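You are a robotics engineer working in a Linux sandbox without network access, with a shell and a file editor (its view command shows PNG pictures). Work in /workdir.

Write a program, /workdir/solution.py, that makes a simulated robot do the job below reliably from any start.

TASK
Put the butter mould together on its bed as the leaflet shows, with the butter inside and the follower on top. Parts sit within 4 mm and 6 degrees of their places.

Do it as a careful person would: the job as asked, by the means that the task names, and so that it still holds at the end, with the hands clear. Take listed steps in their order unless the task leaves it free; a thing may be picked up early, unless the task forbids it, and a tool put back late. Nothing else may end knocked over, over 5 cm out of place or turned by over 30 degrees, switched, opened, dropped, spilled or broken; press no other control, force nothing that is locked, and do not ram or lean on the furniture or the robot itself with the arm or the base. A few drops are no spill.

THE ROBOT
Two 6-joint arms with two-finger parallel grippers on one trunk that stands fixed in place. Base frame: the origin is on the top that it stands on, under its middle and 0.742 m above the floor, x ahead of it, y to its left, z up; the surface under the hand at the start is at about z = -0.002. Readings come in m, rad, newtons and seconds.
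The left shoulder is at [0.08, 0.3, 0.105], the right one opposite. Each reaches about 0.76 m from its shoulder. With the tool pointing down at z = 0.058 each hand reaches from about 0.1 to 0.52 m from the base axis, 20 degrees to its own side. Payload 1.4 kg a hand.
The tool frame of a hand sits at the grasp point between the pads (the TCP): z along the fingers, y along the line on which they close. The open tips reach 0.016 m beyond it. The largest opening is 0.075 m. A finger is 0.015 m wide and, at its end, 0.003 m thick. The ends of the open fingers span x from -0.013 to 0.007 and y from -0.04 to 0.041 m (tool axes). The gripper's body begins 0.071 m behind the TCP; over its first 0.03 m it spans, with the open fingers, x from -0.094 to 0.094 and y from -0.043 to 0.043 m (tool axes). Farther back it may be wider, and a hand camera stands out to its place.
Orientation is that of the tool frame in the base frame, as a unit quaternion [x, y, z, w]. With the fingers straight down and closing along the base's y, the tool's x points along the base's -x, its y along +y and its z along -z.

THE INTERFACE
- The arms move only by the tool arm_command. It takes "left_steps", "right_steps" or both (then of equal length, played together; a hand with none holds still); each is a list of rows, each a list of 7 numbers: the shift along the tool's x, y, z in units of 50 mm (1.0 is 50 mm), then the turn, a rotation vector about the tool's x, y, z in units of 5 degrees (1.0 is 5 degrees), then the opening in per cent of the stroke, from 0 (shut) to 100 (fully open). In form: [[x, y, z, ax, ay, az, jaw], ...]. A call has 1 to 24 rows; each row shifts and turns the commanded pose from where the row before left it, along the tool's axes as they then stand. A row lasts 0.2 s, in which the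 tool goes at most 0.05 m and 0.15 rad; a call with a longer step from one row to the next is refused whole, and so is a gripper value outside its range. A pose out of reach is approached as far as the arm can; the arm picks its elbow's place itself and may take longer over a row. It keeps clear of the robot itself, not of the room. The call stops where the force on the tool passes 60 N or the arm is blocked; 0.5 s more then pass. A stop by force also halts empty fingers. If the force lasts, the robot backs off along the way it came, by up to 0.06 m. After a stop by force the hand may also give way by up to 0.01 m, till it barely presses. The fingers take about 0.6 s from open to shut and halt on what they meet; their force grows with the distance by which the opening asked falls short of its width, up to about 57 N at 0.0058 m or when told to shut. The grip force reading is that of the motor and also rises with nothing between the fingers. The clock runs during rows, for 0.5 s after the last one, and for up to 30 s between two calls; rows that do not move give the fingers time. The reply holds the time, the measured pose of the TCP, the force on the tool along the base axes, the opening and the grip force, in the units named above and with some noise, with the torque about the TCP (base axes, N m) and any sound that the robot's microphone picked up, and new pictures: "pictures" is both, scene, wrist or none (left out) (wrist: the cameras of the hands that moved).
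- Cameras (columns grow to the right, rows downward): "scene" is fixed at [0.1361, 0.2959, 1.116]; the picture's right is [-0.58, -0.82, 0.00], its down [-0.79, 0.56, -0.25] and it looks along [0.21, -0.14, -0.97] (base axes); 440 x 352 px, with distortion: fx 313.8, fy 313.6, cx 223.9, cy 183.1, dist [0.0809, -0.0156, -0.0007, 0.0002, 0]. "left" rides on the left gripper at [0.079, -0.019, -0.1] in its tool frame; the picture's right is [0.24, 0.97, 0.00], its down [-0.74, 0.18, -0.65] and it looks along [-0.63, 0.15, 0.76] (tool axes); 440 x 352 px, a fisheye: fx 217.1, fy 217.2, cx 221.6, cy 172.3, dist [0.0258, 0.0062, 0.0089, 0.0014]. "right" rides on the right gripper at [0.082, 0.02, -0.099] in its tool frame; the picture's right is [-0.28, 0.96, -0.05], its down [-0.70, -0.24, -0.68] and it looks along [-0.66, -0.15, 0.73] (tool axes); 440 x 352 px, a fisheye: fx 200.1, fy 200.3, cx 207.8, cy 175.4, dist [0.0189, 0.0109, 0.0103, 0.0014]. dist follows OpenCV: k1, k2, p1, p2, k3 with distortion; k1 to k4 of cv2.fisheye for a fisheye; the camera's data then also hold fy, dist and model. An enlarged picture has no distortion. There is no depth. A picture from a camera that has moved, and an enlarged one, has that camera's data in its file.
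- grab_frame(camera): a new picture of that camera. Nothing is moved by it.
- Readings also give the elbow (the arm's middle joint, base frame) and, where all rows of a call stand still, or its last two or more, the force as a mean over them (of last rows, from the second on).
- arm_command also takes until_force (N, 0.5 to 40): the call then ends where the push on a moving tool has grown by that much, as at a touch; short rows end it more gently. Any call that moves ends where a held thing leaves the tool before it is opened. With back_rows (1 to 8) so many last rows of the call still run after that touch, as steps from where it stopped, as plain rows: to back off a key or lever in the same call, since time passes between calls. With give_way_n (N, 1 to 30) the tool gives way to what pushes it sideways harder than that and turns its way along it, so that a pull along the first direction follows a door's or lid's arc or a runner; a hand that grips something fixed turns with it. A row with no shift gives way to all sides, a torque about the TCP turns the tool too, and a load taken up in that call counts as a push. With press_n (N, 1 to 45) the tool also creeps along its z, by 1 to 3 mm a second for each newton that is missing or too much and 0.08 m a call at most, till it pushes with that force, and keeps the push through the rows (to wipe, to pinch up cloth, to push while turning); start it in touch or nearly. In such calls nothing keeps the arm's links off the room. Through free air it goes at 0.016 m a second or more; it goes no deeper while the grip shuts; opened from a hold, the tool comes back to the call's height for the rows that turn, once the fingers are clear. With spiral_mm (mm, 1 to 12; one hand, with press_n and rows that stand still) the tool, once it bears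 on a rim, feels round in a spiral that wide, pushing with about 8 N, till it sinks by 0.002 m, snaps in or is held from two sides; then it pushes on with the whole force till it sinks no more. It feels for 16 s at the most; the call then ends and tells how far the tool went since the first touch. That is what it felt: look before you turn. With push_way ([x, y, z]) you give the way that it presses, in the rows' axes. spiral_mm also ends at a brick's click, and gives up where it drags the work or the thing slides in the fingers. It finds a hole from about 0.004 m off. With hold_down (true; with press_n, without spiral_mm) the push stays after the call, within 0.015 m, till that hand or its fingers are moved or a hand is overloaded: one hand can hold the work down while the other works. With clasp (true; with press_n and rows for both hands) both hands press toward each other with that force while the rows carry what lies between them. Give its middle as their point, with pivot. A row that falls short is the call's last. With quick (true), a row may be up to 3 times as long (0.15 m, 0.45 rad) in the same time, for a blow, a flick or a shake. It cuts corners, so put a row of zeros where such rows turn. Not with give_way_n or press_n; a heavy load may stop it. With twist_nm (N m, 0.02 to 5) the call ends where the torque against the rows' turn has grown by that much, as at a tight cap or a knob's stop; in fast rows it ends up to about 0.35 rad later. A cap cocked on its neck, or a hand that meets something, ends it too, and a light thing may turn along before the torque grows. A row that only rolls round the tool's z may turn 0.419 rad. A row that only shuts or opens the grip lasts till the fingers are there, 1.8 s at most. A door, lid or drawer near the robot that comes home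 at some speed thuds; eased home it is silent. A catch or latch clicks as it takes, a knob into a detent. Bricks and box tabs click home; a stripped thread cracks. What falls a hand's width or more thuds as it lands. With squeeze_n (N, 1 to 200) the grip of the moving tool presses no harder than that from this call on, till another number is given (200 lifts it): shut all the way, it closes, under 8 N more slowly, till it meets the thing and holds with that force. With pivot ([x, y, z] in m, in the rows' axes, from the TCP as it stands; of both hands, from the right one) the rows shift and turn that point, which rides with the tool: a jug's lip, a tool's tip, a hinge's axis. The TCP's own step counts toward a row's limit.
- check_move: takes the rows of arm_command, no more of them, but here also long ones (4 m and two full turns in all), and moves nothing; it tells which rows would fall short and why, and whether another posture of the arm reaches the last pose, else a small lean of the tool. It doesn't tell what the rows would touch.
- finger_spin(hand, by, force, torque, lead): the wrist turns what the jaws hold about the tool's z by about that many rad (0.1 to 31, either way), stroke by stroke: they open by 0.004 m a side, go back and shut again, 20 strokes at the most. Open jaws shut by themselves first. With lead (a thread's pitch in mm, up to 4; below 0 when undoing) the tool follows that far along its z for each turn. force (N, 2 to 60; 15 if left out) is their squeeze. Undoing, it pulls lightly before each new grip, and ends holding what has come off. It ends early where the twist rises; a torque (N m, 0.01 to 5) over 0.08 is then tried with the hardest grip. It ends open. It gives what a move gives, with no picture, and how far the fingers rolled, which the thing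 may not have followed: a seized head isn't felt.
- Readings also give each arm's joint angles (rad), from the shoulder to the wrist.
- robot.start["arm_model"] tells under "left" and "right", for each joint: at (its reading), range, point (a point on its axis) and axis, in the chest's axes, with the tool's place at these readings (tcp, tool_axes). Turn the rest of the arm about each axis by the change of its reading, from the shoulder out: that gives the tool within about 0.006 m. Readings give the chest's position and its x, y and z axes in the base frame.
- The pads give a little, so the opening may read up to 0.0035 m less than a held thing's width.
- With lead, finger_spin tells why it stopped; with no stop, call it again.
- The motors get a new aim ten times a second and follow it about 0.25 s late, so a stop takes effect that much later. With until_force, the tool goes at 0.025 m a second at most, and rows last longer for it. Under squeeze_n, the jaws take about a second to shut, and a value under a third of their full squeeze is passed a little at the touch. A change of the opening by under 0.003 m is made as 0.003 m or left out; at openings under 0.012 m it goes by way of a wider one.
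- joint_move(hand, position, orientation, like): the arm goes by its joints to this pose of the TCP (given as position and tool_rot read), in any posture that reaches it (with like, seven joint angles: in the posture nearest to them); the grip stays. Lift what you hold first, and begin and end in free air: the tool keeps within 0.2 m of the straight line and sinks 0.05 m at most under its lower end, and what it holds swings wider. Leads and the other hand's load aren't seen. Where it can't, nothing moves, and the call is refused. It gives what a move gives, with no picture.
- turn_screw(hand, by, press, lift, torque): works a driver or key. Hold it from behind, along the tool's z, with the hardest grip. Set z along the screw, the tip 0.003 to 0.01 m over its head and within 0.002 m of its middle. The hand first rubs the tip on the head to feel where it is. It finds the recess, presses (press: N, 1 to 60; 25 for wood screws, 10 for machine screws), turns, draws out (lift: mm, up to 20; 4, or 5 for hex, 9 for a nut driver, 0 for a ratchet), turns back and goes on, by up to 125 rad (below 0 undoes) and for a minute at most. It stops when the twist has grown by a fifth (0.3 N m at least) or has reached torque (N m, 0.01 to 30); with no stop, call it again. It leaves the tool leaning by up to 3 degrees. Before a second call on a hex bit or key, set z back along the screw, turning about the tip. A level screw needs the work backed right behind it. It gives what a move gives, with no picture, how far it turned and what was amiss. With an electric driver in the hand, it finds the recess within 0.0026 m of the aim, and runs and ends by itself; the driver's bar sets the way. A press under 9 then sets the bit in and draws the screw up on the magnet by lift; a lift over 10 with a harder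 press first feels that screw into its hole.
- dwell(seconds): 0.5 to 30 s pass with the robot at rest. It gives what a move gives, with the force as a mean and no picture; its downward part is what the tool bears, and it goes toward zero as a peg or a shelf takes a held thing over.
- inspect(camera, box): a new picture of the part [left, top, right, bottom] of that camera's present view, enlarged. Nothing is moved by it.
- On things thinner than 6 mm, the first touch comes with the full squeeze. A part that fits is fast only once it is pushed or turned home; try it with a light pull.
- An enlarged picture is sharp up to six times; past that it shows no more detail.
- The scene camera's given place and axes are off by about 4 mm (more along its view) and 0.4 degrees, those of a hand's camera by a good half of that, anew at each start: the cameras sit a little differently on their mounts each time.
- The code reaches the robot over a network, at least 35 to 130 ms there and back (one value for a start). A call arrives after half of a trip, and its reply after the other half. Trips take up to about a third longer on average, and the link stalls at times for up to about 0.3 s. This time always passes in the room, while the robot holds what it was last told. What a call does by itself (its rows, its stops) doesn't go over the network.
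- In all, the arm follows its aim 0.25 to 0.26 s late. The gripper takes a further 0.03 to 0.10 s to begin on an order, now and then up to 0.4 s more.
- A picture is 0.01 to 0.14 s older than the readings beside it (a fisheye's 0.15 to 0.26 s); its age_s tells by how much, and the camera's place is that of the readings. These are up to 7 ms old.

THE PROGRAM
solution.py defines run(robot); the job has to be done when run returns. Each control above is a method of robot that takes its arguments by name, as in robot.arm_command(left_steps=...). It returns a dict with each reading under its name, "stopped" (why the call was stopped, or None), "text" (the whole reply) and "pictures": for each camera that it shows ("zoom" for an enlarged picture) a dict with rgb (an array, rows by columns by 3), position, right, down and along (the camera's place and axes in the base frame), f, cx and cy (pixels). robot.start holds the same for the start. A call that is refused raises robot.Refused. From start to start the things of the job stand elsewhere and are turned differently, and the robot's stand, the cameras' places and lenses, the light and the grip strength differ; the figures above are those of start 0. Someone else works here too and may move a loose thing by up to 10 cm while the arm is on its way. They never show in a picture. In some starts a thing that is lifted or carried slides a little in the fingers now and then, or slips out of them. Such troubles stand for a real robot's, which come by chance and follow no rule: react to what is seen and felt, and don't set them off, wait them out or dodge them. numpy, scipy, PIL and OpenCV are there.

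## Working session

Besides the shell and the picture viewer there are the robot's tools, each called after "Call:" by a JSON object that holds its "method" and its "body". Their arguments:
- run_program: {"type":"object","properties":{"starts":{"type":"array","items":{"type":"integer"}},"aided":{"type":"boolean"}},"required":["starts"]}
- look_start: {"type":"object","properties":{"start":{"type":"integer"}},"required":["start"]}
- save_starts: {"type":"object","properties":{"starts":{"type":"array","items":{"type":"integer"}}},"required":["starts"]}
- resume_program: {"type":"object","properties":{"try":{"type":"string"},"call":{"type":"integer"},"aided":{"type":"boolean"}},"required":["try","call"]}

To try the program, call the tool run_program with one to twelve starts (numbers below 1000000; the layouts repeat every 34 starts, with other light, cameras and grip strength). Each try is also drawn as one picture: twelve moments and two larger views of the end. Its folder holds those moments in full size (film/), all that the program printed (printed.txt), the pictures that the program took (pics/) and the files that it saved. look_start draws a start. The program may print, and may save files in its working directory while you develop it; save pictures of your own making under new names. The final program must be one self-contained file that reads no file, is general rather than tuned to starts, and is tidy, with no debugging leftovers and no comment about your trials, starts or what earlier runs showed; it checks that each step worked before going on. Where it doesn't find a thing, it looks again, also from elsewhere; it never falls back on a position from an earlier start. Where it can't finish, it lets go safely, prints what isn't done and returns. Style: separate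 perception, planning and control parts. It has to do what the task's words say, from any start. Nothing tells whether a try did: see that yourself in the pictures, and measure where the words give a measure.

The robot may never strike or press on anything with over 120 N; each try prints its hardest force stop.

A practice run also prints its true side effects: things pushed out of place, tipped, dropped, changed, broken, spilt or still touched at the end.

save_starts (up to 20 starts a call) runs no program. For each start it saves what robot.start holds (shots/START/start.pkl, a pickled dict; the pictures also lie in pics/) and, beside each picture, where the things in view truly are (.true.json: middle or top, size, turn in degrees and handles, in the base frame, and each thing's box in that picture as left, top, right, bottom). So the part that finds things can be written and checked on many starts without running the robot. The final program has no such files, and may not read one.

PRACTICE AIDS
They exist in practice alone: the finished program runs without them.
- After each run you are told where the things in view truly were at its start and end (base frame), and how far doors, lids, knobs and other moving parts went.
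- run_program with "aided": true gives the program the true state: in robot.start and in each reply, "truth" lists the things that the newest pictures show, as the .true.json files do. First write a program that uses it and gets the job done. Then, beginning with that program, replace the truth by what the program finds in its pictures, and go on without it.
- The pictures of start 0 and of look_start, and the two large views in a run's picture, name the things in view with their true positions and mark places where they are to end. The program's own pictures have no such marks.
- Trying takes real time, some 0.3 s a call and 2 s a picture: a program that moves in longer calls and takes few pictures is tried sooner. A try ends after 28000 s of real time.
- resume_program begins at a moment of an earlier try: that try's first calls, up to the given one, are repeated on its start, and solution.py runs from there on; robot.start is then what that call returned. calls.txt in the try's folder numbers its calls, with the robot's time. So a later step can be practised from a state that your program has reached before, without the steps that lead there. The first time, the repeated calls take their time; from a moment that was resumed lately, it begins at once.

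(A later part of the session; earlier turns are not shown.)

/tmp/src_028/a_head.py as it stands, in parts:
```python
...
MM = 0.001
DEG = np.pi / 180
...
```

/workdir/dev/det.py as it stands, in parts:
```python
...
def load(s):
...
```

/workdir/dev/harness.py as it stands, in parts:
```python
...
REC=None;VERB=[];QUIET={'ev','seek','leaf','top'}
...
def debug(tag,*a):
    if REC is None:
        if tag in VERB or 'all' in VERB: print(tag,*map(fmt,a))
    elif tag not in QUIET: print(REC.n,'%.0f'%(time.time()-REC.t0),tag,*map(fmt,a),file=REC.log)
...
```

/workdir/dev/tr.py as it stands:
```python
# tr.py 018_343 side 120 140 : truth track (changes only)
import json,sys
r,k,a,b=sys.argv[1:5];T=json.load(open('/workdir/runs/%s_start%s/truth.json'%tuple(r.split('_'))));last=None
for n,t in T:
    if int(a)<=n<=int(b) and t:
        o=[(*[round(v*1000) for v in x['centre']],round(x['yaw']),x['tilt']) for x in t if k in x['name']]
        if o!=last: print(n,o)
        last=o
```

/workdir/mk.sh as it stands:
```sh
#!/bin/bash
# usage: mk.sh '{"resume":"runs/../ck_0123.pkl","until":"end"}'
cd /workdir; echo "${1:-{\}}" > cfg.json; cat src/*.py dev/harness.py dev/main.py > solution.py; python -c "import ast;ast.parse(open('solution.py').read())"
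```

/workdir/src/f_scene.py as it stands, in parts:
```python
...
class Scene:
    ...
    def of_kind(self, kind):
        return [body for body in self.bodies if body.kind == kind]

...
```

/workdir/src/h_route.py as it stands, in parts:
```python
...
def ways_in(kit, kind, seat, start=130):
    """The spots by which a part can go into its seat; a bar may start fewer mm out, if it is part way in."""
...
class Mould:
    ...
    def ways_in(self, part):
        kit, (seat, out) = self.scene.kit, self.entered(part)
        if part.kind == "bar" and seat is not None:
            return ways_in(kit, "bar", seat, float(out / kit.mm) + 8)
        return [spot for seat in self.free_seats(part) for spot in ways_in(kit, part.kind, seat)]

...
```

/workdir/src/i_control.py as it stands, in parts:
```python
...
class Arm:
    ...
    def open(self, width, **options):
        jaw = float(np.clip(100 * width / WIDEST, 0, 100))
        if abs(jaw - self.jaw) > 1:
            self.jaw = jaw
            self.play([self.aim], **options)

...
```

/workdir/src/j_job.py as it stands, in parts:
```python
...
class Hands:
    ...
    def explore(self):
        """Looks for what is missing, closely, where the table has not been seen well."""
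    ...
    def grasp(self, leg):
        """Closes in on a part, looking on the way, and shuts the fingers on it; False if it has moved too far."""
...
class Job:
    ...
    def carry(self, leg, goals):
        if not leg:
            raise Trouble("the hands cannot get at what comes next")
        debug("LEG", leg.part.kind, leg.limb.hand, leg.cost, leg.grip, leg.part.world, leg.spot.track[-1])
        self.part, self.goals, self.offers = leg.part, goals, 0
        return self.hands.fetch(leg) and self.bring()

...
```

Call:
{"method": "run_program", "body": {"starts": [379,366,345], "aided": true}}

```text
start 379: the program ran to its end; ended at 890 s after 904 calls; force stops 0; side effects: none; picture: runs/059_start379/film.png
truly, at the start (base frame, m): long mould side middle [0.5, -0.03, 0.03], turned -84.0 degrees; short mould end middle [0.431, 0.019, 0.025], turned 96.0 degrees; tie bar middle [0.477, -0.229, 0.003], turned 50.0 degrees; brass pin middle [0.16, -0.122, -0.002], turned -118.0 degrees; long mould side middle [0.551, -0.025, 0.03], turned -84.0 degrees; short mould end middle [0.443, -0.092, 0.025], turned 96.0 degrees; tie bar middle [0.406, -0.312, 0.003], turned -106.0 degrees; brass pin middle [0.191, -0.313, -0.002], turned 164.0 degrees; butter pat middle [0.233, 0.228, 0.014], turned -22.0 degrees; knobbed follower middle [0.14, 0.022, 0.018], turned 79.0 degrees; marble slab middle [0.387, 0.192, -0.005], turned -70.0 degrees; butter mould leaflet middle [0.633, 0.335, 0.113], turned -93.0 degrees; pin holder middle [0.151, -0.174, 0.007], turned -66.0 degrees; board holder middle [0.494, -0.03, 0.0], turned -84.0 degrees; buttermilk jug middle [0.707, -0.498, 0.096], turned 117.0 degrees
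truly, at the end (base frame, m): long mould side middle [0.5, -0.03, 0.03], turned -84.0 degrees; short mould end middle [0.431, 0.019, 0.025], turned 96.0 degrees; tie bar middle [0.477, -0.229, 0.003], turned 50.0 degrees; brass pin middle [0.16, -0.122, -0.002], turned -118.0 degrees; long mould side middle [0.551, -0.025, 0.03], turned -84.0 degrees; short mould end middle [0.443, -0.092, 0.025], turned 96.0 degrees; tie bar middle [0.406, -0.312, 0.003], turned -106.0 degrees; brass pin middle [0.191, -0.313, -0.002], turned 164.0 degrees; butter pat middle [0.2, 0.241, 0.014], turned -23.0 degrees; knobbed follower middle [0.14, 0.022, 0.018], turned 79.0 degrees; pin holder middle [0.151, -0.174, 0.007], turned -66.0 degrees; marble slab middle [0.387, 0.192, -0.005], turned -70.0 degrees; board holder middle [0.494, -0.03, 0.0], turned -84.0 degrees; butter mould leaflet middle [0.633, 0.335, 0.113], turned -93.0 degrees
Not in place: side, end, bar, pin, butter, follower.

start 366: the program ran to its end; ended at 498 s after 504 calls; force stops 0; side effects: bm butter broken; picture: runs/059_start366/film.png
truly, at the start (base frame, m): long mould side middle [0.477, 0.156, 0.04], turned -121.0 degrees; short mould end middle [0.452, 0.239, 0.035], turned 58.0 degrees; tie bar middle [0.266, 0.053, 0.012], turned 44.0 degrees; brass pin middle [0.154, 0.336, 0.007], turned -85.0 degrees; long mould side middle [0.522, 0.128, 0.04], turned -122.0 degrees; short mould end middle [0.391, 0.14, 0.035], turned 58.0 degrees; tie bar middle [0.2, -0.08, 0.012], turned 146.0 degrees; brass pin middle [0.042, 0.128, 0.007], turned -95.0 degrees; butter pat middle [0.565, 0.35, 0.03], turned 67.0 degrees; knobbed follower middle [0.313, 0.481, 0.027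], turned 166.0 degrees; buttermilk jug middle [0.257, -0.461, 0.105], turned 120.0 degrees; pin holder middle [0.135, 0.14, 0.016], turned -90.0 degrees; board holder middle [0.472, 0.159, 0.009], turned -122.0 degrees; marble slab middle [0.589, 0.415, 0.004], turned -175.0 degrees
truly, at the end (base frame, m): long mould side middle [0.477, 0.156, 0.04], turned -122.0 degrees; short mould end middle [0.452, 0.239, 0.035], turned 58.0 degrees; tie bar middle [0.266, 0.053, 0.012], turned 44.0 degrees; long mould side middle [0.521, 0.126, 0.04], turned -121.0 degrees; short mould end middle [0.391, 0.14, 0.035], turned 58.0 degrees; tie bar middle [0.2, -0.08, 0.012], turned 146.0 degrees; brass pin middle [0.042, 0.128, 0.007], turned -95.0 degrees; butter pat middle [0.589, 0.34, 0.029], turned 73.0 degrees; knobbed follower middle [0.313, 0.481, 0.027], turned 166.0 degrees; buttermilk jug middle [0.257, -0.461, 0.105], turned 120.0 degrees; marble slab middle [0.589, 0.416, 0.004], turned -175.0 degrees; board holder middle [0.472, 0.159, 0.009], turned -122.0 degrees; pin holder middle [0.135, 0.14, 0.016], turned -90.0 degrees
495 AttributeError("'NoneType' object has no attribute 'part'")
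Not in place: side, end, bar, pin, butter, follower.

start 345: the program ran to its end; ended at 871 s after 924 calls; force stops 0; side effects: none; picture: runs/059_start345/film.png
truly, at the start (base frame, m): long mould side middle [0.5, -0.03, 0.03], turned -84.0 degrees; short mould end middle [0.431, 0.019, 0.025], turned 96.0 degrees; tie bar middle [0.477, -0.229, 0.003], turned 50.0 degrees; brass pin middle [0.162, -0.123, -0.002], turned -119.0 degrees; long mould side middle [0.551, -0.025, 0.03], turned -84.0 degrees; short mould end middle [0.443, -0.092, 0.025], turned 96.0 degrees; tie bar middle [0.406, -0.312, 0.003], turned -106.0 degrees; brass pin middle [0.191, -0.314, -0.002], turned 164.0 degrees; butter pat middle [0.233, 0.228, 0.014], turned -22.0 degrees; knobbed follower middle [0.14, 0.022, 0.018], turned 79.0 degrees; marble slab middle [0.387, 0.192, -0.005], turned -70.0 degrees; butter mould leaflet middle [0.633, 0.335, 0.113], turned -93.0 degrees; pin holder middle [0.151, -0.174, 0.007], turned -66.0 degrees; board holder middle [0.494, -0.03, 0.0], turned -84.0 degrees; buttermilk jug middle [0.707, -0.498, 0.096], turned 117.0 degrees
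truly, at the end (base frame, m): long mould side middle [0.5, -0.03, 0.03], turned -84.0 degrees; short mould end middle [0.431, 0.019, 0.025], turned 96.0 degrees; tie bar middle [0.477, -0.229, 0.003], turned 50.0 degrees; brass pin middle [0.162, -0.123, -0.002], turned -119.0 degrees; long mould side middle [0.551, -0.025, 0.03], turned -84.0 degrees; short mould end middle [0.443, -0.092, 0.025], turned 96.0 degrees; tie bar middle [0.406, -0.312, 0.003], turned -106.0 degrees; brass pin middle [0.191, -0.314, -0.002], turned 164.0 degrees; butter pat middle [0.233, 0.226, 0.014], turned -19.0 degrees; knobbed follower middle [0.14, 0.022, 0.018], turned 79.0 degrees; pin holder middle [0.151, -0.174, 0.007], turned -66.0 degrees; board holder middle [0.494, -0.03, 0.0], turned -84.0 degrees; marble slab middle [0.387, 0.192, -0.005], turned -70.0 degrees; butter mould leaflet middle [0.633, 0.335, 0.113], turned -93.0 degrees
Not in place: side, end, bar, pin, butter, follower.
```

```bash
cd /workdir && rm -rf runs/059*/pics; cat > pl.sh <<'E'
for s in "$@"; do echo == $s; grep -E "pinch|LIFT|FAIL" runs/${s/_/_start}/log.txt | awk '/pinch/{printf "%.1f:%.1f ", $(NF-2),$NF; next}{$1="";$2="";print}' | sed -E 's/([0-9]\.[0-9])[0-9]+/\1/g; s/ up .* wait//' | cut -c1-170; done
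E
bash pl.sh 059_379 059_366 059_345
```

```text
== 059_379
1.4:2.6 3.1:5.5   LIFT 0 lack 0.1 51.3 5.1 51.3 5.2 slide -0.5 -0.0
1.9:4.5 2.7:4.8   LIFT 0 lack 0.2 51.5 4.5 51.5 4.8 slide -0.6 -0.1
1.3:3.2 3.1:5.8   LIFT 0 lack 0.2 51.1 6.2 51.1 6.0 slide -0.3 0.2
2.0:4.3 2.6:4.8   LIFT 0 lack 0.2 51.5 5.1 51.5 4.8 slide -0.2 -0.0
2.2:5.0   LIFT 0 lack 0.3 51.3 5.5 51.3 5.1 slide -0.3 -0.0
1.9:2.3 2.9:5.5   LIFT 0 lack 0.1 51.3 5.5 51.3 5.5 slide -0.3 0.0
1.7:4.6 2.8:5.2   LIFT 0 lack 0.0 51.5 5.5 51.5 5.5 slide 0.0 -0.1
2.0:5.3   LIFT 0 lack 0.1 51.3 5.3 51.3 5.0 slide -0.0 0.0
1.4:2.2 2.8:5.3   LIFT 0 lack 0.2 51.3 6.1 51.3 5.4 slide 0.0 0.1
2.2:4.3 2.6:4.4 2.7:5.2   LIFT 0 lack 0.3 51.3 5.3 LEFT stopped in row 3 (le
1.9:4.9   LIFT 0 lack 0.3 51.3 5.2 51.3 4.7 slide -0.0 0.0
1.9:2.4 3.0:5.4   LIFT 0 lack 0.1 51.3 5.2 51.3 5.6 slide -0.1 0.0
1.4:2.6 3.1:5.2   LIFT 1 lack 0.2 51.3 5.0 51.3 5.5 slide -0.3 0.0
1.6:4.2 2.6:4.9 3.0:5.3   LIFT 1 lack 0.2 51.3 5.2 51.3 5.2 slide -0.0 0.1
1.6:4.5 3.5:6.8   LIFT 2 lack -0.0 50.8 7.3 50.8 7.1 slide -0.3 0.7
2.1:4.2 3.6:7.2   LIFT 2 lack -0.0 50.8 7.3 50.8 7.3 slide -0.7 0.8
2.1:2.8 4.0:8.1   LIFT 3 lack -0.2 50.6 7.6 50.6 7.7 slide -0.9 1.1
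2.2:4.7 3.8:7.2   LIFT 3 lack 0.2 50.8 7.2 50.8 7.0 slide -0.7 1.1
1.9:4.7 3.5:7.4   LIFT 4 lack -0.2 50.8 7.4 50.8 7.8 slide -0.7 0.9
1.9:2.9 4.3:7.7   LIFT 4 lack 0.1 50.6 8.0 50.6 8.0 slide -1.2 1.2
== 059_366
2.0:2.2 2.8:8.2   LIFT 0 lack -0.8 52.5 8.3 52.5 8.1 slide -0.3 0.7
1.6:1.7 2.5:4.4 2.8:7.8   LIFT 0 lack -0.7 52.5 7.7 52.5 7.4 slide -0.4 1.8
1.9:0.0 3.0:1.0 3.2:6.5   LIFT 0 lack 3.6 49.8 6.3 49.8 6.2 slide -0.2 1.7
2.0:11.5   LIFT 0 lack -0.0 48.6 9.3 48.6 8.7 slide 11.4 -1.4
2.3:0.1 3.0:4.0 2.6:4.6 2.6:4.7   LIFT 0 lack 2.2 51.9 4.7 LEFT stopped in row 5 (le
2.1:5.8   LIFT 0 lack 1.1 52.5 5.9 49.0 6.7 slide 1.9 1.8
1.7:1.6 2.6:3.9 2.4:4.4 2.7:6.5   LIFT 0 lack 1.7 50.5 6.6 48.6 7.3 slide -9.8 6.1
1.9:0.3 3.1:4.3 2.6:4.5 2.9:8.0   LIFT 0 lack 2.5 49.0 7.9 49.0 7.9 slide -0.8 -0.2
  LIFT grasp the left hand is held up
  LIFT 0 lack 2.0 74.8 0.1 74.8 0.0 slide 8.3 5.5
  FAIL Traceback (most recent call last):
== 059_345
1.5:2.8 3.0:5.5   LIFT 0 lack 0.0 51.3 5.8 51.3 5.4 slide -0.6 0.0
2.2:4.3 2.8:4.7   LIFT 0 lack -0.6 52.4 4.7 52.1 2.9 slide -14.3 -0.8
2.2:2.9 3.0:5.8   LIFT 0 lack -0.1 51.6 5.6 51.3 5.5 slide -0.8 0.0
1.7:4.5 2.7:5.0   LIFT 0 lack 0.0 51.6 5.0 51.6 4.6 slide -0.6 0.1
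1.6:3.5 3.2:6.1   LIFT 0 lack -0.0 51.3 6.1 51.3 5.9 slide -0.8 0.2
1.6:4.8   LIFT 0 lack -0.1 51.8 4.8 up 51.8 5.0 fz -5.4 LEFT stopped in row 8 (le
1.7:1.5 2.4:4.1 2.4:4.9   LIFT 0 lack -0.1 51.8 4.6 51.6 3.9 slide -14.2 -0.6
2.2:5.3   LIFT 0 lack -0.0 51.6 6.0 51.6 4.5 slide -0.6 0.0
1.8:3.0 3.1:6.0   LIFT 0 lack 0.2 51.3 6.3 51.3 5.8 slide -0.4 0.0
1.5:5.0   LIFT 0 lack -0.2 51.8 5.4 51.6 4.3 slide -15.6 -0.9
1.8:3.3 3.1:6.3   LIFT 0 lack -0.1 51.3 6.2 51.3 6.0 slide -0.4 0.1
1.5:2.9 2.3:3.5 3.1:6.4   LIFT 0 lack 0.0 51.0 6.1 51.0 5.7 slide -0.3 0.1
2.1:4.8 2.8:5.2   LIFT 1 lack -0.1 51.6 5.1 51.6 4.5 slide -2.9 1.8
1.6:3.5 3.1:6.1   LIFT 1 lack -0.0 51.3 6.3 51.3 5.7 slide -0.7 0.0
1.8:2.9 3.0:5.5 3.3:5.6   LIFT 2 lack 0.2 51.3 6.2 51.3 5.6 slide -0.2 0.1
1.4:4.3 3.8:7.2   LIFT 2 lack 0.0 51.0 7.3 51.0 7.3 slide -0.7 0.4
2.0:4.6 3.7:7.2   LIFT 3 lack 0.1 51.0 6.8 51.0 7.4 slide -0.6 0.4
2.2:4.8 3.8:7.2   LIFT 3 lack 0.1 51.0 6.9 51.0 6.8 slide -0.4 0.4
1.4:2.8 4.0:8.2   LIFT 4 lack -0.1 50.8 7.8 50.8 7.9 slide -0.8 0.4
2.0:5.0 3.9:7.7   LIFT 4 lack -0.2 51.0 7.5 50.8 7.4 slide -0.5 0.3
```

```bash
cd /workdir && grep -E "pinch|shut" runs/059_start366/log.txt | head -32; sed -n 150,153p runs/059_start366/calls.txt | cut -c1-400; sed -n 33,70p dev/harness.py
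```

```text
76 155 pinch 55.97 1.97 54.40 2.25
85 166 pinch 55.22 2.82 52.50 8.17
87 169 shut 52.50 8.30
123 212 pinch 56.14 1.64 54.70 1.70
132 223 pinch 55.42 2.52 53.60 4.40
141 235 pinch 55.28 2.78 52.50 7.80
143 237 shut 52.50 7.70
181 280 pinch 56.44 1.94 54.60 0.03
190 290 pinch 54.51 3.01 51.70 1.03
199 302 pinch 52.05 3.25 49.80 6.53
201 305 shut 49.80 6.30
237 355 pinch 51.77 1.97 49.50 11.53
239 359 shut 48.60 9.30
273 400 pinch 56.98 2.28 54.70 0.08
282 410 pinch 54.74 3.04 52.40 4.03
291 422 pinch 53.88 2.58 52.00 4.58
300 433 pinch 53.77 2.57 51.90 4.70
302 435 shut 51.90 4.70
329 468 pinch 53.77 2.07 52.50 5.85
331 471 shut 52.50 5.90
367 518 pinch 54.68 1.68 53.40 1.65
376 529 pinch 53.89 2.59 51.90 3.92
385 541 pinch 53.42 2.42 51.90 4.42
394 551 pinch 53.39 2.69 50.50 6.47
396 554 shut 50.50 6.60
430 600 pinch 54.62 1.92 52.90 0.33
439 613 pinch 52.88 3.08 50.50 4.27
448 627 pinch 52.11 2.61 50.30 4.53
457 641 pinch 51.95 2.85 49.00 8.03
459 644 shut 49.00 7.90
497 695 shut 75.00 0.10
500 698 shut 75.00 0.10
150 152.5 s arm_command
151 153.5 s arm_command
152 155.0 s arm_command
153 155.1 s grab_frame
    o=_U(io.BytesIO(zlib.decompress(open(path,'rb').read()))).load();S=o[0] if isinstance(o,tuple) else getattr(o,'scene',None)
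    if isinstance(S,Scene):
        for a,b in zip(S.cameras.stand,robot_stand()): a.shape=b.shape
    return o
class Rec:
    def __init__(s,robot,n=0):
        s.r=robot;s.start=robot.start;s.Refused=robot.Refused;s.n=n;s.t=robot.start.get('time',0);s.t0=time.time();s.log=open('log.txt','w',buffering=1);s.truths=[(0,robot.start.get('truth'))];s.k=0;s.wait=0
    def __getattr__(s,name):
        f=getattr(s.r,name)
        def call(**k):
            t=time.time();r=f(**k);s.n+=1;s.wait+=time.time()-t;s.t=r.get('time',s.t);s.last=r
            if r.get('truth'): s.truths.append((s.n,r['truth']))
            if r.get('stopped'): debug('STOPPED',r['stopped'])
            if name=='arm_command' and any(w in r['text'] for w in ('short','reach','clear')): debug('TEXT',*[l for l in r['text'].split('\n') if any(w in l for w in ('short','reach','clear'))])
            for key in r:
                if 'sound' in key and r[key]: debug('SOUND',r[key])
            return r
        return call
REC=None;VERB=[];QUIET={'ev','seek','leaf','top'}
def fmt(x):
    if isinstance(x,(float,np.floating)): return '%.2f'%x
    if isinstance(x,np.ndarray) and x.shape==(4,4): return '<%s>'%' '.join('%.1f'%v for v in [*x[:3,3]/MM,*rotvec(x)/DEG])
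    if isinstance(x,(np.ndarray,tuple,list)): return '['+' '.join(fmt(v) for v in x)+']'
    return str(x)
def md(t): return np.asarray(t)/np.array([MM]*3+[DEG]*3)
def debug(tag,*a):
    if REC is None:
        if tag in VERB or 'all' in VERB: print(tag,*map(fmt,a))
    elif tag not in QUIET: print(REC.n,'%.0f'%(time.time()-REC.t0),tag,*map(fmt,a),file=REC.log)
def debug_save(tag,o,kit):
    if REC is not None: save('%s_%04d.pkl'%(tag,REC.n),o,kit)
def _cal_state(s,d):
    s.__dict__.update(d)
    if 'lessons' in d: return
    s.lessons={};k=0
    for i,((q,lin,*_),rows) in enumerate(zip(d['seen'],d['rows'])):
        v=d['values'][k:k+len(rows)];k+=len(rows);read=s.kin.forward(q);J=s.kin.jacobian(q)
        unitp=J*np.array([0,1,1.5,4,4,4])*2*DEG*(read[2,:3]@J[:3]);load=(lin[:,12:18]*unitp).sum()/(unitp**2).sum()
```

View /workdir/runs/059_start366/film.png

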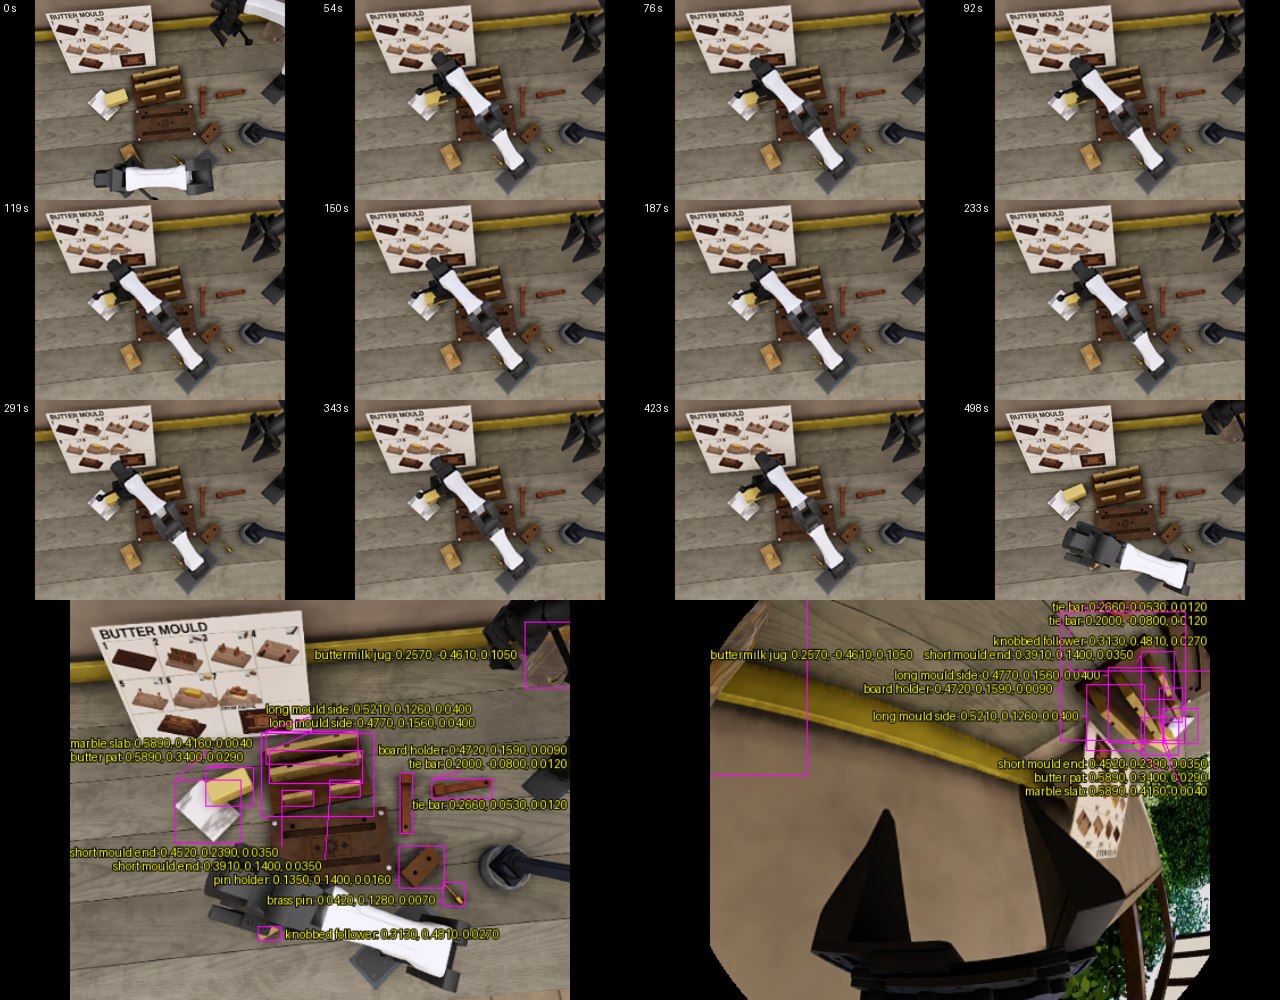

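```bash
cd /workdir && grep -E "pinch|STOPPED|TEXT" runs/059_start366/log.txt | head -32 | cut -c1-170; echo; for s in 379 345; do grep -c STOPPED runs/059_start$s/log.txt; done; sed -n '146,169p' runs/059_start366/calls.txt | tr '\n' ';'; python dev/tr.py 059_366 "butter pat" 100 420 | head -20
```

```text
76 155 pinch 55.97 1.97 54.40 2.25
81 160 STOPPED stopped in row 2 (left hand): the held thing left the tool; the commanded pose is now the measured one
85 166 pinch 55.22 2.82 52.50 8.17
123 212 pinch 56.14 1.64 54.70 1.70
132 223 pinch 55.42 2.52 53.60 4.40
137 229 STOPPED stopped in row 2 (left hand): the held thing left the tool; the commanded pose is now the measured one
141 235 pinch 55.28 2.78 52.50 7.80
181 280 pinch 56.44 1.94 54.60 0.03
190 290 pinch 54.51 3.01 51.70 1.03
199 302 pinch 52.05 3.25 49.80 6.53
233 350 STOPPED stopped in row 2 (left hand): the held thing left the tool; the commanded pose is now the measured one
237 355 pinch 51.77 1.97 49.50 11.53
273 400 pinch 56.98 2.28 54.70 0.08
282 410 pinch 54.74 3.04 52.40 4.03
291 422 pinch 53.88 2.58 52.00 4.58
300 433 pinch 53.77 2.57 51.90 4.70
303 439 STOPPED stopped in row 5 (left hand): the held thing left the tool; the commanded pose is now the measured one
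329 468 pinch 53.77 2.07 52.50 5.85
367 518 pinch 54.68 1.68 53.40 1.65
376 529 pinch 53.89 2.59 51.90 3.92
385 541 pinch 53.42 2.42 51.90 4.42
390 546 STOPPED stopped in row 2 (left hand): the held thing left the tool; the commanded pose is now the measured one
394 551 pinch 53.39 2.69 50.50 6.47
430 600 pinch 54.62 1.92 52.90 0.33
439 613 pinch 52.88 3.08 50.50 4.27
448 627 pinch 52.11 2.61 50.30 4.53
453 633 STOPPED stopped in row 2 (left hand): the held thing left the tool; the commanded pose is now the measured one
457 641 pinch 51.95 2.85 49.00 8.03

5
5
146 150.4 s grab_frame;147 150.4 s inspect;148 150.5 s inspect;149 150.6 s inspect;150 152.5 s arm_command;151 153.5 s arm_command;152 155.0 s arm_command;153 155.1 s grab_frame;154 155.2 s inspect;155 155.2 s inspect;156 155.3 s inspect;157 157.8 s arm_command;158 157.8 s grab_frame;159 157.9 s inspect;160 158.0 s inspect;161 158.0 s inspect;162 160.1 s arm_command;163 161.1 s arm_command;164 161.2 s grab_frame;165 161.2 s inspect;166 161.3 s inspect;167 161.3 s inspect;168 163.7 s arm_command;169 164.7 s arm_command;100 [(564, 350, 30, 67, 6)]
119 [(564, 350, 30, 67, 7)]
121 [(564, 350, 30, 68, 7)]
125 [(564, 350, 30, 68, 6)]
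128 [(564, 350, 30, 68, 7)]
134 [(564, 350, 30, 68, 6)]
137 [(565, 350, 30, 68, 6)]
138 [(565, 350, 30, 68, 7)]
144 [(564, 350, 45, 68, 7)]
145 [(564, 350, 46, 68, 7)]
150 [(564, 349, 30, 67, 6)]
177 [(564, 349, 30, 68, 6)]
195 [(563, 349, 30, 68, 7)]
202 [(563, 348, 47, 68, 6)]
208 [(563, 348, 30, 68, 6)]
233 [(565, 349, 32, 68, 7)]
234 [(565, 348, 32, 68, 7)]
236 [(565, 349, 32, 68, 7)]
238 [(564, 348, 32, 68, 8)]
240 [(563, 347, 46, 68, 7)]
```

```bash
cd /workdir && cat > dev/h_pos.py <<'E'
H=job.hands;S=job.scene
while not S.of_kind('butter'): H.explore()
p=S.of_kind('butter')[0];w=53*S.kit.scale
plan=lambda: job.planner.carry(p,job.mould.ways_in(p))
leg=plan();arm=H.arms[leg.limb];h=leg.limb.hand
debug('LEG',h,leg.cost,leg.grip,leg.width/MM,w,np.arccos(np.abs(leg.grip[:3,1]).max())/DEG)
class Done(Exception): pass
D=[]
def trial(*a):
    rnd=np.random.default_rng(0);W=w
    def cmd(x,n,m=1,**k):
        r=REC.arm_command(**{h+'_steps':[[0,0,0,0,0,0,float(min(100,100*x/75))]]*n},**k)
        q=[REC.dwell(seconds=.5) for _ in range(m)] or [r]
        return [np.mean([a[h+'_grip_width'] for a in q])/MM,np.mean([a[h+'_finger_force'] for a in q]),int(bool(r['stopped'])),x]
    for k in range(cfg['n']):
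        wide=k%2;rows=1+(k//2)%2
        if wide: cmd(W+11,1,0)
        a=cmd(W+5,2,2);off=rnd.uniform(0,.5);goal=a[0]-np.floor(a[0]-W+cfg['d'])
        b=cmd(goal+off,rows,2)
        D.append((wide,rows,off,W,goal,a,b))
        W+=.5*np.clip(b[0]+np.interp(b[1],(0,2.8,4.6,8.7,20),(0,1.4,2.1,3.1,4))-W,-3,1)
    cmd(75,2);json.dump(D,open('deep.json','w'))
    raise Done
for a in H.arms.values(): a.pinch=trial
try:
    while not H.grasp(leg): leg=plan();h=leg.limb.hand
except Done: pass
E
grep -h "LEG butter" runs/0[2-5]*/log.txt | awk '{r=$10;if(r<0)r=-r; print}' | head -0; for f in runs/02[6-9]*/log.txt runs/030*/log.txt runs/046*/log.txt runs/052*/log.txt; do l=$(grep -m1 "LEG butter" $f | cut -d'<' -f1,2 | cut -d' ' -f5-); [ -n "$l" ] && echo "${f:5:12} $l"; done; ./mk.sh '{"hook":"h_pos.py","steps":0,"n":60,"d":3.0}'
```

```text
026_start354 left 0.00 <1.0 -0.0 46.5 180.0 -0.0 0.0> 
026_start357 left 1.34 <-3.7 0.0 49.4 0.0 160.0 0.0> 
027_start349 left 6.22 <-1.0 -2.7 43.3 0.0 179.3 15.7> 
027_start351 left 1.31 <1.0 -0.0 48.1 180.0 -0.0 0.0> 
027_start352 left 1.17 <-0.4 0.0 46.1 179.3 0.0 15.7> 
027_start355 left 1.36 <-3.7 0.0 44.3 0.0 160.0 0.0> 
027_start359 right 1.93 <5.9 -0.0 42.4 -169.1 0.0 61.6> 
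028_start360 left 1.55 <-3.7 0.0 48.1 0.0 160.0 -0.0> 
028_start361 left 2.29 <-3.7 0.0 47.2 0.0 160.0 0.0> 
028_start362 left 7.66 <-0.4 5.1 38.9 160.4 2.3 14.0> 
028_start367 left 7.30 <3.7 2.7 47.1 167.5 -2.6 -29.5> 
028_start368 left 1.25 <-2.4 0.0 44.9 0.0 170.0 0.0> 
028_start369 left 2.01 <3.7 -0.0 44.0 -177.3 0.0 31.3> 
028_start371 left 1.27 <2.4 -0.0 46.8 -179.3 0.0 15.7> 
030_start341 left 1.77 <3.7 -0.0 49.3 -177.3 0.0 31.3> 
030_start343 left 1.15 <0.4 -0.0 50.0 -0.0 -170.0 -0.0> 
030_start352 left 1.21 <0.4 -0.0 46.0 -0.0 -170.0 -0.0> 
030_start356 left 1.59 <-4.9 0.0 45.4 0.0 150.0 0.0> 
030_start358 left 2.01 <-3.7 0.0 47.4 0.0 160.0 0.0> 
030_start364 right 2.24 <-4.9 0.0 44.0 0.0 150.0 0.0> 
030_start365 left 1.79 <-2.4 0.0 46.1 0.0 170.0 0.0> 
046_start342 right 8.35 <-28.0 0.0 34.2 0.0 130.0 -0.0> 
046_start343 left 1.11 <-0.4 0.0 50.0 179.3 0.0 15.7> 
046_start344 left 1.42 <-3.7 0.0 46.7 0.0 160.0 0.0> 
046_start345 left 3.84 <0.4 -0.0 44.5 -0.0 -170.0 -0.0> 
046_start346 left 4.62 <-5.9 0.0 39.2 0.0 140.0 0.0> 
046_start347 left 1.48 <3.7 -0.0 45.2 -177.3 0.0 31.3> 
046_start348 left 1.41 <-1.0 0.0 45.4 0.0 180.0 0.0> 
046_start365 left 1.76 <-2.4 0.0 46.0 0.0 170.0 0.0> 
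052_start345 left 4.00 <-1.0 0.0 44.4 0.0 180.0 0.0> 
052_start366 left 1.31 <-1.8 0.0 50.1 177.3 0.0 31.3> 
052_start377 left 1.16 <0.4 -0.0 49.8 -0.0 -170.0 -0.0> 
052_start379 left 4.03 <0.4 -0.0 44.4 -0.0 -170.0 -0.0> 
052_start388 left 0.00 <1.0 -0.0 46.4 180.0 -0.0 0.0> 
052_start391 left 1.36 <-3.7 0.0 49.2 0.0 160.0 0.0> 
052_start398 right 2.28 <4.9 -0.0 44.4 -173.9 0.0 46.6> 
052_start404 right 10.76 <0.4 -5.4 41.6 2.5 -167.8 -28.1> 
```

Call:
{"method": "run_program", "body": {"starts": [366,362,367], "aided": true}}

```text
start 366: the program ran to its end; ended at 498 s after 462 calls; force stops 0; side effects: bm butter broken; picture: runs/060_start366/film.png
truly, at the start (base frame, m): long mould side middle [0.477, 0.156, 0.04], turned -121.0 degrees; short mould end middle [0.452, 0.239, 0.035], turned 58.0 degrees; tie bar middle [0.266, 0.053, 0.012], turned 44.0 degrees; brass pin middle [0.154, 0.336, 0.007], turned -85.0 degrees; long mould side middle [0.522, 0.128, 0.04], turned -122.0 degrees; short mould end middle [0.391, 0.14, 0.035], turned 58.0 degrees; tie bar middle [0.2, -0.08, 0.012], turned 146.0 degrees; brass pin middle [0.042, 0.128, 0.007], turned -95.0 degrees; butter pat middle [0.565, 0.35, 0.03], turned 67.0 degrees; knobbed follower middle [0.313, 0.481, 0.027], turned 166.0 degrees; buttermilk jug middle [0.257, -0.461, 0.105], turned 120.0 degrees; pin holder middle [0.135, 0.14, 0.016], turned -90.0 degrees; board holder middle [0.472, 0.159, 0.009], turned -122.0 degrees; marble slab middle [0.589, 0.415, 0.004], turned -175.0 degrees
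truly, at the end (base frame, m): long mould side middle [0.477, 0.156, 0.04], turned -121.0 degrees; short mould end middle [0.452, 0.239, 0.035], turned 58.0 degrees; tie bar middle [0.266, 0.053, 0.012], turned 44.0 degrees; brass pin middle [0.154, 0.336, 0.007], turned -85.0 degrees; long mould side middle [0.522, 0.128, 0.04], turned -122.0 degrees; short mould end middle [0.391, 0.14, 0.035], turned 58.0 degrees; tie bar middle [0.2, -0.08, 0.012], turned 146.0 degrees; brass pin middle [0.042, 0.128, 0.007], turned -95.0 degrees; butter pat middle [0.565, 0.349, 0.03], turned 67.0 degrees; knobbed follower middle [0.313, 0.481, 0.027], turned 166.0 degrees; buttermilk jug middle [0.257, -0.461, 0.105], turned 120.0 degrees; marble slab middle [0.588, 0.415, 0.004], turned -175.0 degrees; board holder middle [0.472, 0.159, 0.009], turned -122.0 degrees; pin holder middle [0.135, 0.14, 0.016], turned -90.0 degrees
Not in place: side, end, bar, pin, butter, follower.

start 362: the program ran to its end; ended at 485 s after 456 calls; force stops 0; side effects: bm butter broken; picture: runs/060_start362/film.png
truly, at the start (base frame, m): long mould side middle [0.512, 0.133, 0.032], turned -124.0 degrees; short mould end middle [0.492, 0.21, 0.028], turned 59.0 degrees; tie bar middle [0.178, 0.351, 0.007], turned 146.0 degrees; brass pin middle [0.256, -0.032, 0.002], turned 163.0 degrees; long mould side middle [0.552, 0.107, 0.032], turned -124.0 degrees; short mould end middle [0.433, 0.123, 0.028], turned 56.0 degrees; tie bar middle [0.135, -0.017, 0.007], turned 121.0 degrees; brass pin middle [0.394, 0.009, 0.002], turned -103.0 degrees; butter pat middle [0.596, 0.427, 0.026], turned 90.0 degrees; knobbed follower middle [0.494, 0.523, 0.021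], turned -141.0 degrees; buttermilk jug middle [0.337, -0.412, 0.101], turned 29.0 degrees
truly, at the end (base frame, m): long mould side middle [0.512, 0.133, 0.032], turned -124.0 degrees; short mould end middle [0.492, 0.21, 0.028], turned 59.0 degrees; tie bar middle [0.178, 0.351, 0.007], turned 146.0 degrees; brass pin middle [0.256, -0.032, 0.002], turned 163.0 degrees; long mould side middle [0.552, 0.107, 0.032], turned -124.0 degrees; short mould end middle [0.433, 0.123, 0.028], turned 56.0 degrees; tie bar middle [0.135, -0.017, 0.007], turned 121.0 degrees; brass pin middle [0.394, 0.009, 0.002], turned -103.0 degrees; butter pat middle [0.633, 0.448, 0.022], turned 118.0 degrees; knobbed follower middle [0.494, 0.523, 0.021], turned -141.0 degrees; buttermilk jug middle [0.337, -0.412, 0.101], turned 29.0 degrees; pin holder middle [0.187, 0.161, 0.011], turned -162.0 degrees; marble slab middle [0.58, 0.364, 0.0], turned -141.0 degrees; board holder middle [0.507, 0.137, 0.004], turned -124.0 degrees
Not in place: side, end, bar, pin, butter, follower.

start 367: the program ran to its end; ended at 488 s after 460 calls; force stops 0; side effects: none; picture: runs/060_start367/film.png
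truly, at the start (base frame, m): long mould side middle [0.49, -0.025, 0.039], turned -146.0 degrees; short mould end middle [0.501, 0.063, 0.035], turned 34.0 degrees; tie bar middle [0.263, -0.062, 0.011], turned 45.0 degrees; brass pin middle [0.345, -0.169, 0.006], turned 128.0 degrees; long mould side middle [0.52, -0.069, 0.039], turned -146.0 degrees; short mould end middle [0.403, -0.003, 0.035], turned 34.0 degrees; tie bar middle [0.026, -0.104, 0.011], turned -31.0 degrees; brass pin middle [0.129, 0.16, 0.006], turned 108.0 degrees; butter pat middle [0.575, 0.182, 0.03], turned -19.0 degrees; knobbed follower middle [0.286, 0.316, 0.027], turned 111.0 degrees; marble slab middle [0.588, 0.208, 0.002], turned -123.0 degrees; buttermilk jug middle [0.151, -0.475, 0.103], turned 108.0 degrees; board holder middle [0.486, -0.02, 0.008], turned -146.0 degrees; pin holder middle [0.111, 0.066, 0.016], turned -116.0 degrees
truly, at the end (base frame, m): long mould side middle [0.49, -0.025, 0.039], turned -146.0 degrees; short mould end middle [0.501, 0.063, 0.035], turned 34.0 degrees; tie bar middle [0.263, -0.062, 0.011], turned 45.0 degrees; brass pin middle [0.345, -0.169, 0.006], turned 128.0 degrees; long mould side middle [0.52, -0.069, 0.039], turned -146.0 degrees; short mould end middle [0.403, -0.003, 0.035], turned 34.0 degrees; tie bar middle [0.026, -0.104, 0.011], turned -31.0 degrees; brass pin middle [0.129, 0.16, 0.006], turned 108.0 degrees; butter pat middle [0.575, 0.183, 0.03], turned -19.0 degrees; knobbed follower middle [0.286, 0.316, 0.027], turned 111.0 degrees; buttermilk jug middle [0.151, -0.475, 0.103], turned 108.0 degrees; board holder middle [0.486, -0.02, 0.008], turned -146.0 degrees
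Not in place: side, end, bar, pin, butter, follower.
```

```bash
cd /workdir && rm -rf runs/060*/pics; grep -h "LEG\|FAIL" runs/060*/log.txt; cat > /tmp/a60.py <<'E'
import json,numpy as np,sys
for r in sys.argv[1:]:
    D=json.load(open(f'runs/{r.replace("_","_start")}/deep.json'));print(r,'W',*['%.1f'%d[3] for d in D[::4]])
    for wide in (0,1):
        print(wide,*['%.0f:%.0f/%.0f%s'%(100*off,10*(goal-b[0]+b[1]/6.5),b[1],'!'*b[2]) for w,rows,off,W,goal,a,b in sorted(D,key=lambda d:d[2]) if w==wide])
E
python /tmp/a60.py 060_366 060_362 060_367
```

```text
43 101 LEG left 3.94 <3.7 -4.8 38.0 -158.8 -4.7 28.0> 57.77 51.06 19.00
43 109 LEG left 0.42 <-0.4 0.0 46.1 179.3 0.0 15.7> 55.97 55.97 0.00
46 99 LEG left 0.45 <4.9 -0.0 45.2 -173.9 0.0 46.6> 57.02 57.02 0.00
060_366 W 56.0 54.6 51.7 51.6 51.5 51.6 51.5 51.6 51.5 50.6 48.5 48.4 48.5 45.9 45.7
0 1:11/5! 2:18/9! 4:-2/0! 7:0/5 11:16/8! 12:12/8! 15:0/4 17:1/3 20:17/9! 23:0/5 24:-0/0 26:1/5 27:-2/3 29:-1/4 30:0/5 30:0/2 31:11/5 32:-1/4 34:1/4 34:-0/4 34:-1/4 36:-0/4 39:0/2 41:-1/1 41:13/6 43:-2/4 43:8/5! 44:-1/4 47:15/6 50:-0/4
1 0:17/9! 1:-3/0! 2:17/7! 3:3/0! 3:15/9! 6:10/6! 8:17/8! 9:12/6 12:15/6 13:16/6! 16:1/0! 16:0/4 17:1/4 18:9/6! 19:0/3 19:0/4 21:-1/5 27:-2/3 31:-1/4 32:-0/4 33:0/5 36:-1/3 36:10/5 40:11/8! 42:0/1 44:-9/0 45:11/6 46:0/1 47:7/5! 49:-2/3
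060_362 W 51.1 49.8 49.5 49.6 49.1 47.5 42.5 38.5 34.4 29.5 25.5 20.4 15.4 10.4 5.8
0 1:0/0 2:10/5! 4:0/0 7:1/0 11:0/0 12:73/42 15:9/5! 17:-10/0 20:1/0 23:6/0 24:0/0 26:0/0 27:-1/4 29:1/0 30:0/0 30:-1/3 31:0/0 32:1/0! 34:1/0 34:0/0 34:0/0 36:-1/4 39:1/0 41:3/5! 41:-2/4 43:1/2! 43:-1/3 44:1/0 47:-10/0 50:-10/0
1 0:-1/4 1:-1/3 2:17/6! 3:76/42 3:-6/0 6:0/0 8:-2/0 9:-2/5 12:8/0 13:-1/4 16:0/0 16:1/0 17:0/0 18:0/0 19:0/0 19:0/0 21:0/0 27:-1/4 31:0/0 32:1/0 33:0/0 36:0/0 36:-1/4 40:4/0 42:0/0 44:0/0 45:-1/0 46:10/5! 47:-2/4 49:-3/0
060_367 W 57.0 56.5 56.6 56.4 56.3 56.2 56.6 56.4 56.2 56.5 56.2 56.4 56.4 56.4 56.5
0 1:16/8! 2:17/6! 4:14/8! 7:21/10! 11:15/7! 12:15/7! 15:21/10! 17:8/5! 20:13/7! 23:-3/5 24:-3/4 26:-3/3 27:0/3! 29:-3/4 30:7/5! 30:11/7! 31:-2/4 32:-0/3! 34:-2/4 34:8/5! 34:1/5 36:-3/4 39:-0/4 41:0/4 41:-4/4 43:-4/3 43:0/4 44:8/7! 47:1/5 50:0/4
1 0:1/5 1:16/8! 2:22/9! 3:21/10! 3:15/8! 6:9/6! 8:15/7! 9:13/7! 12:14/8! 13:15/7! 16:8/7! 16:2/5 17:15/7 18:19/7! 19:0/4 19:19/7! 21:18/10! 27:19/7! 31:8/7! 32:-4/2 33:15/7! 36:-2/5 36:-3/5 40:1/5 42:-3/3 44:13/7! 45:1/4 46:-3/3 47:-3/4 49:-3/3
```

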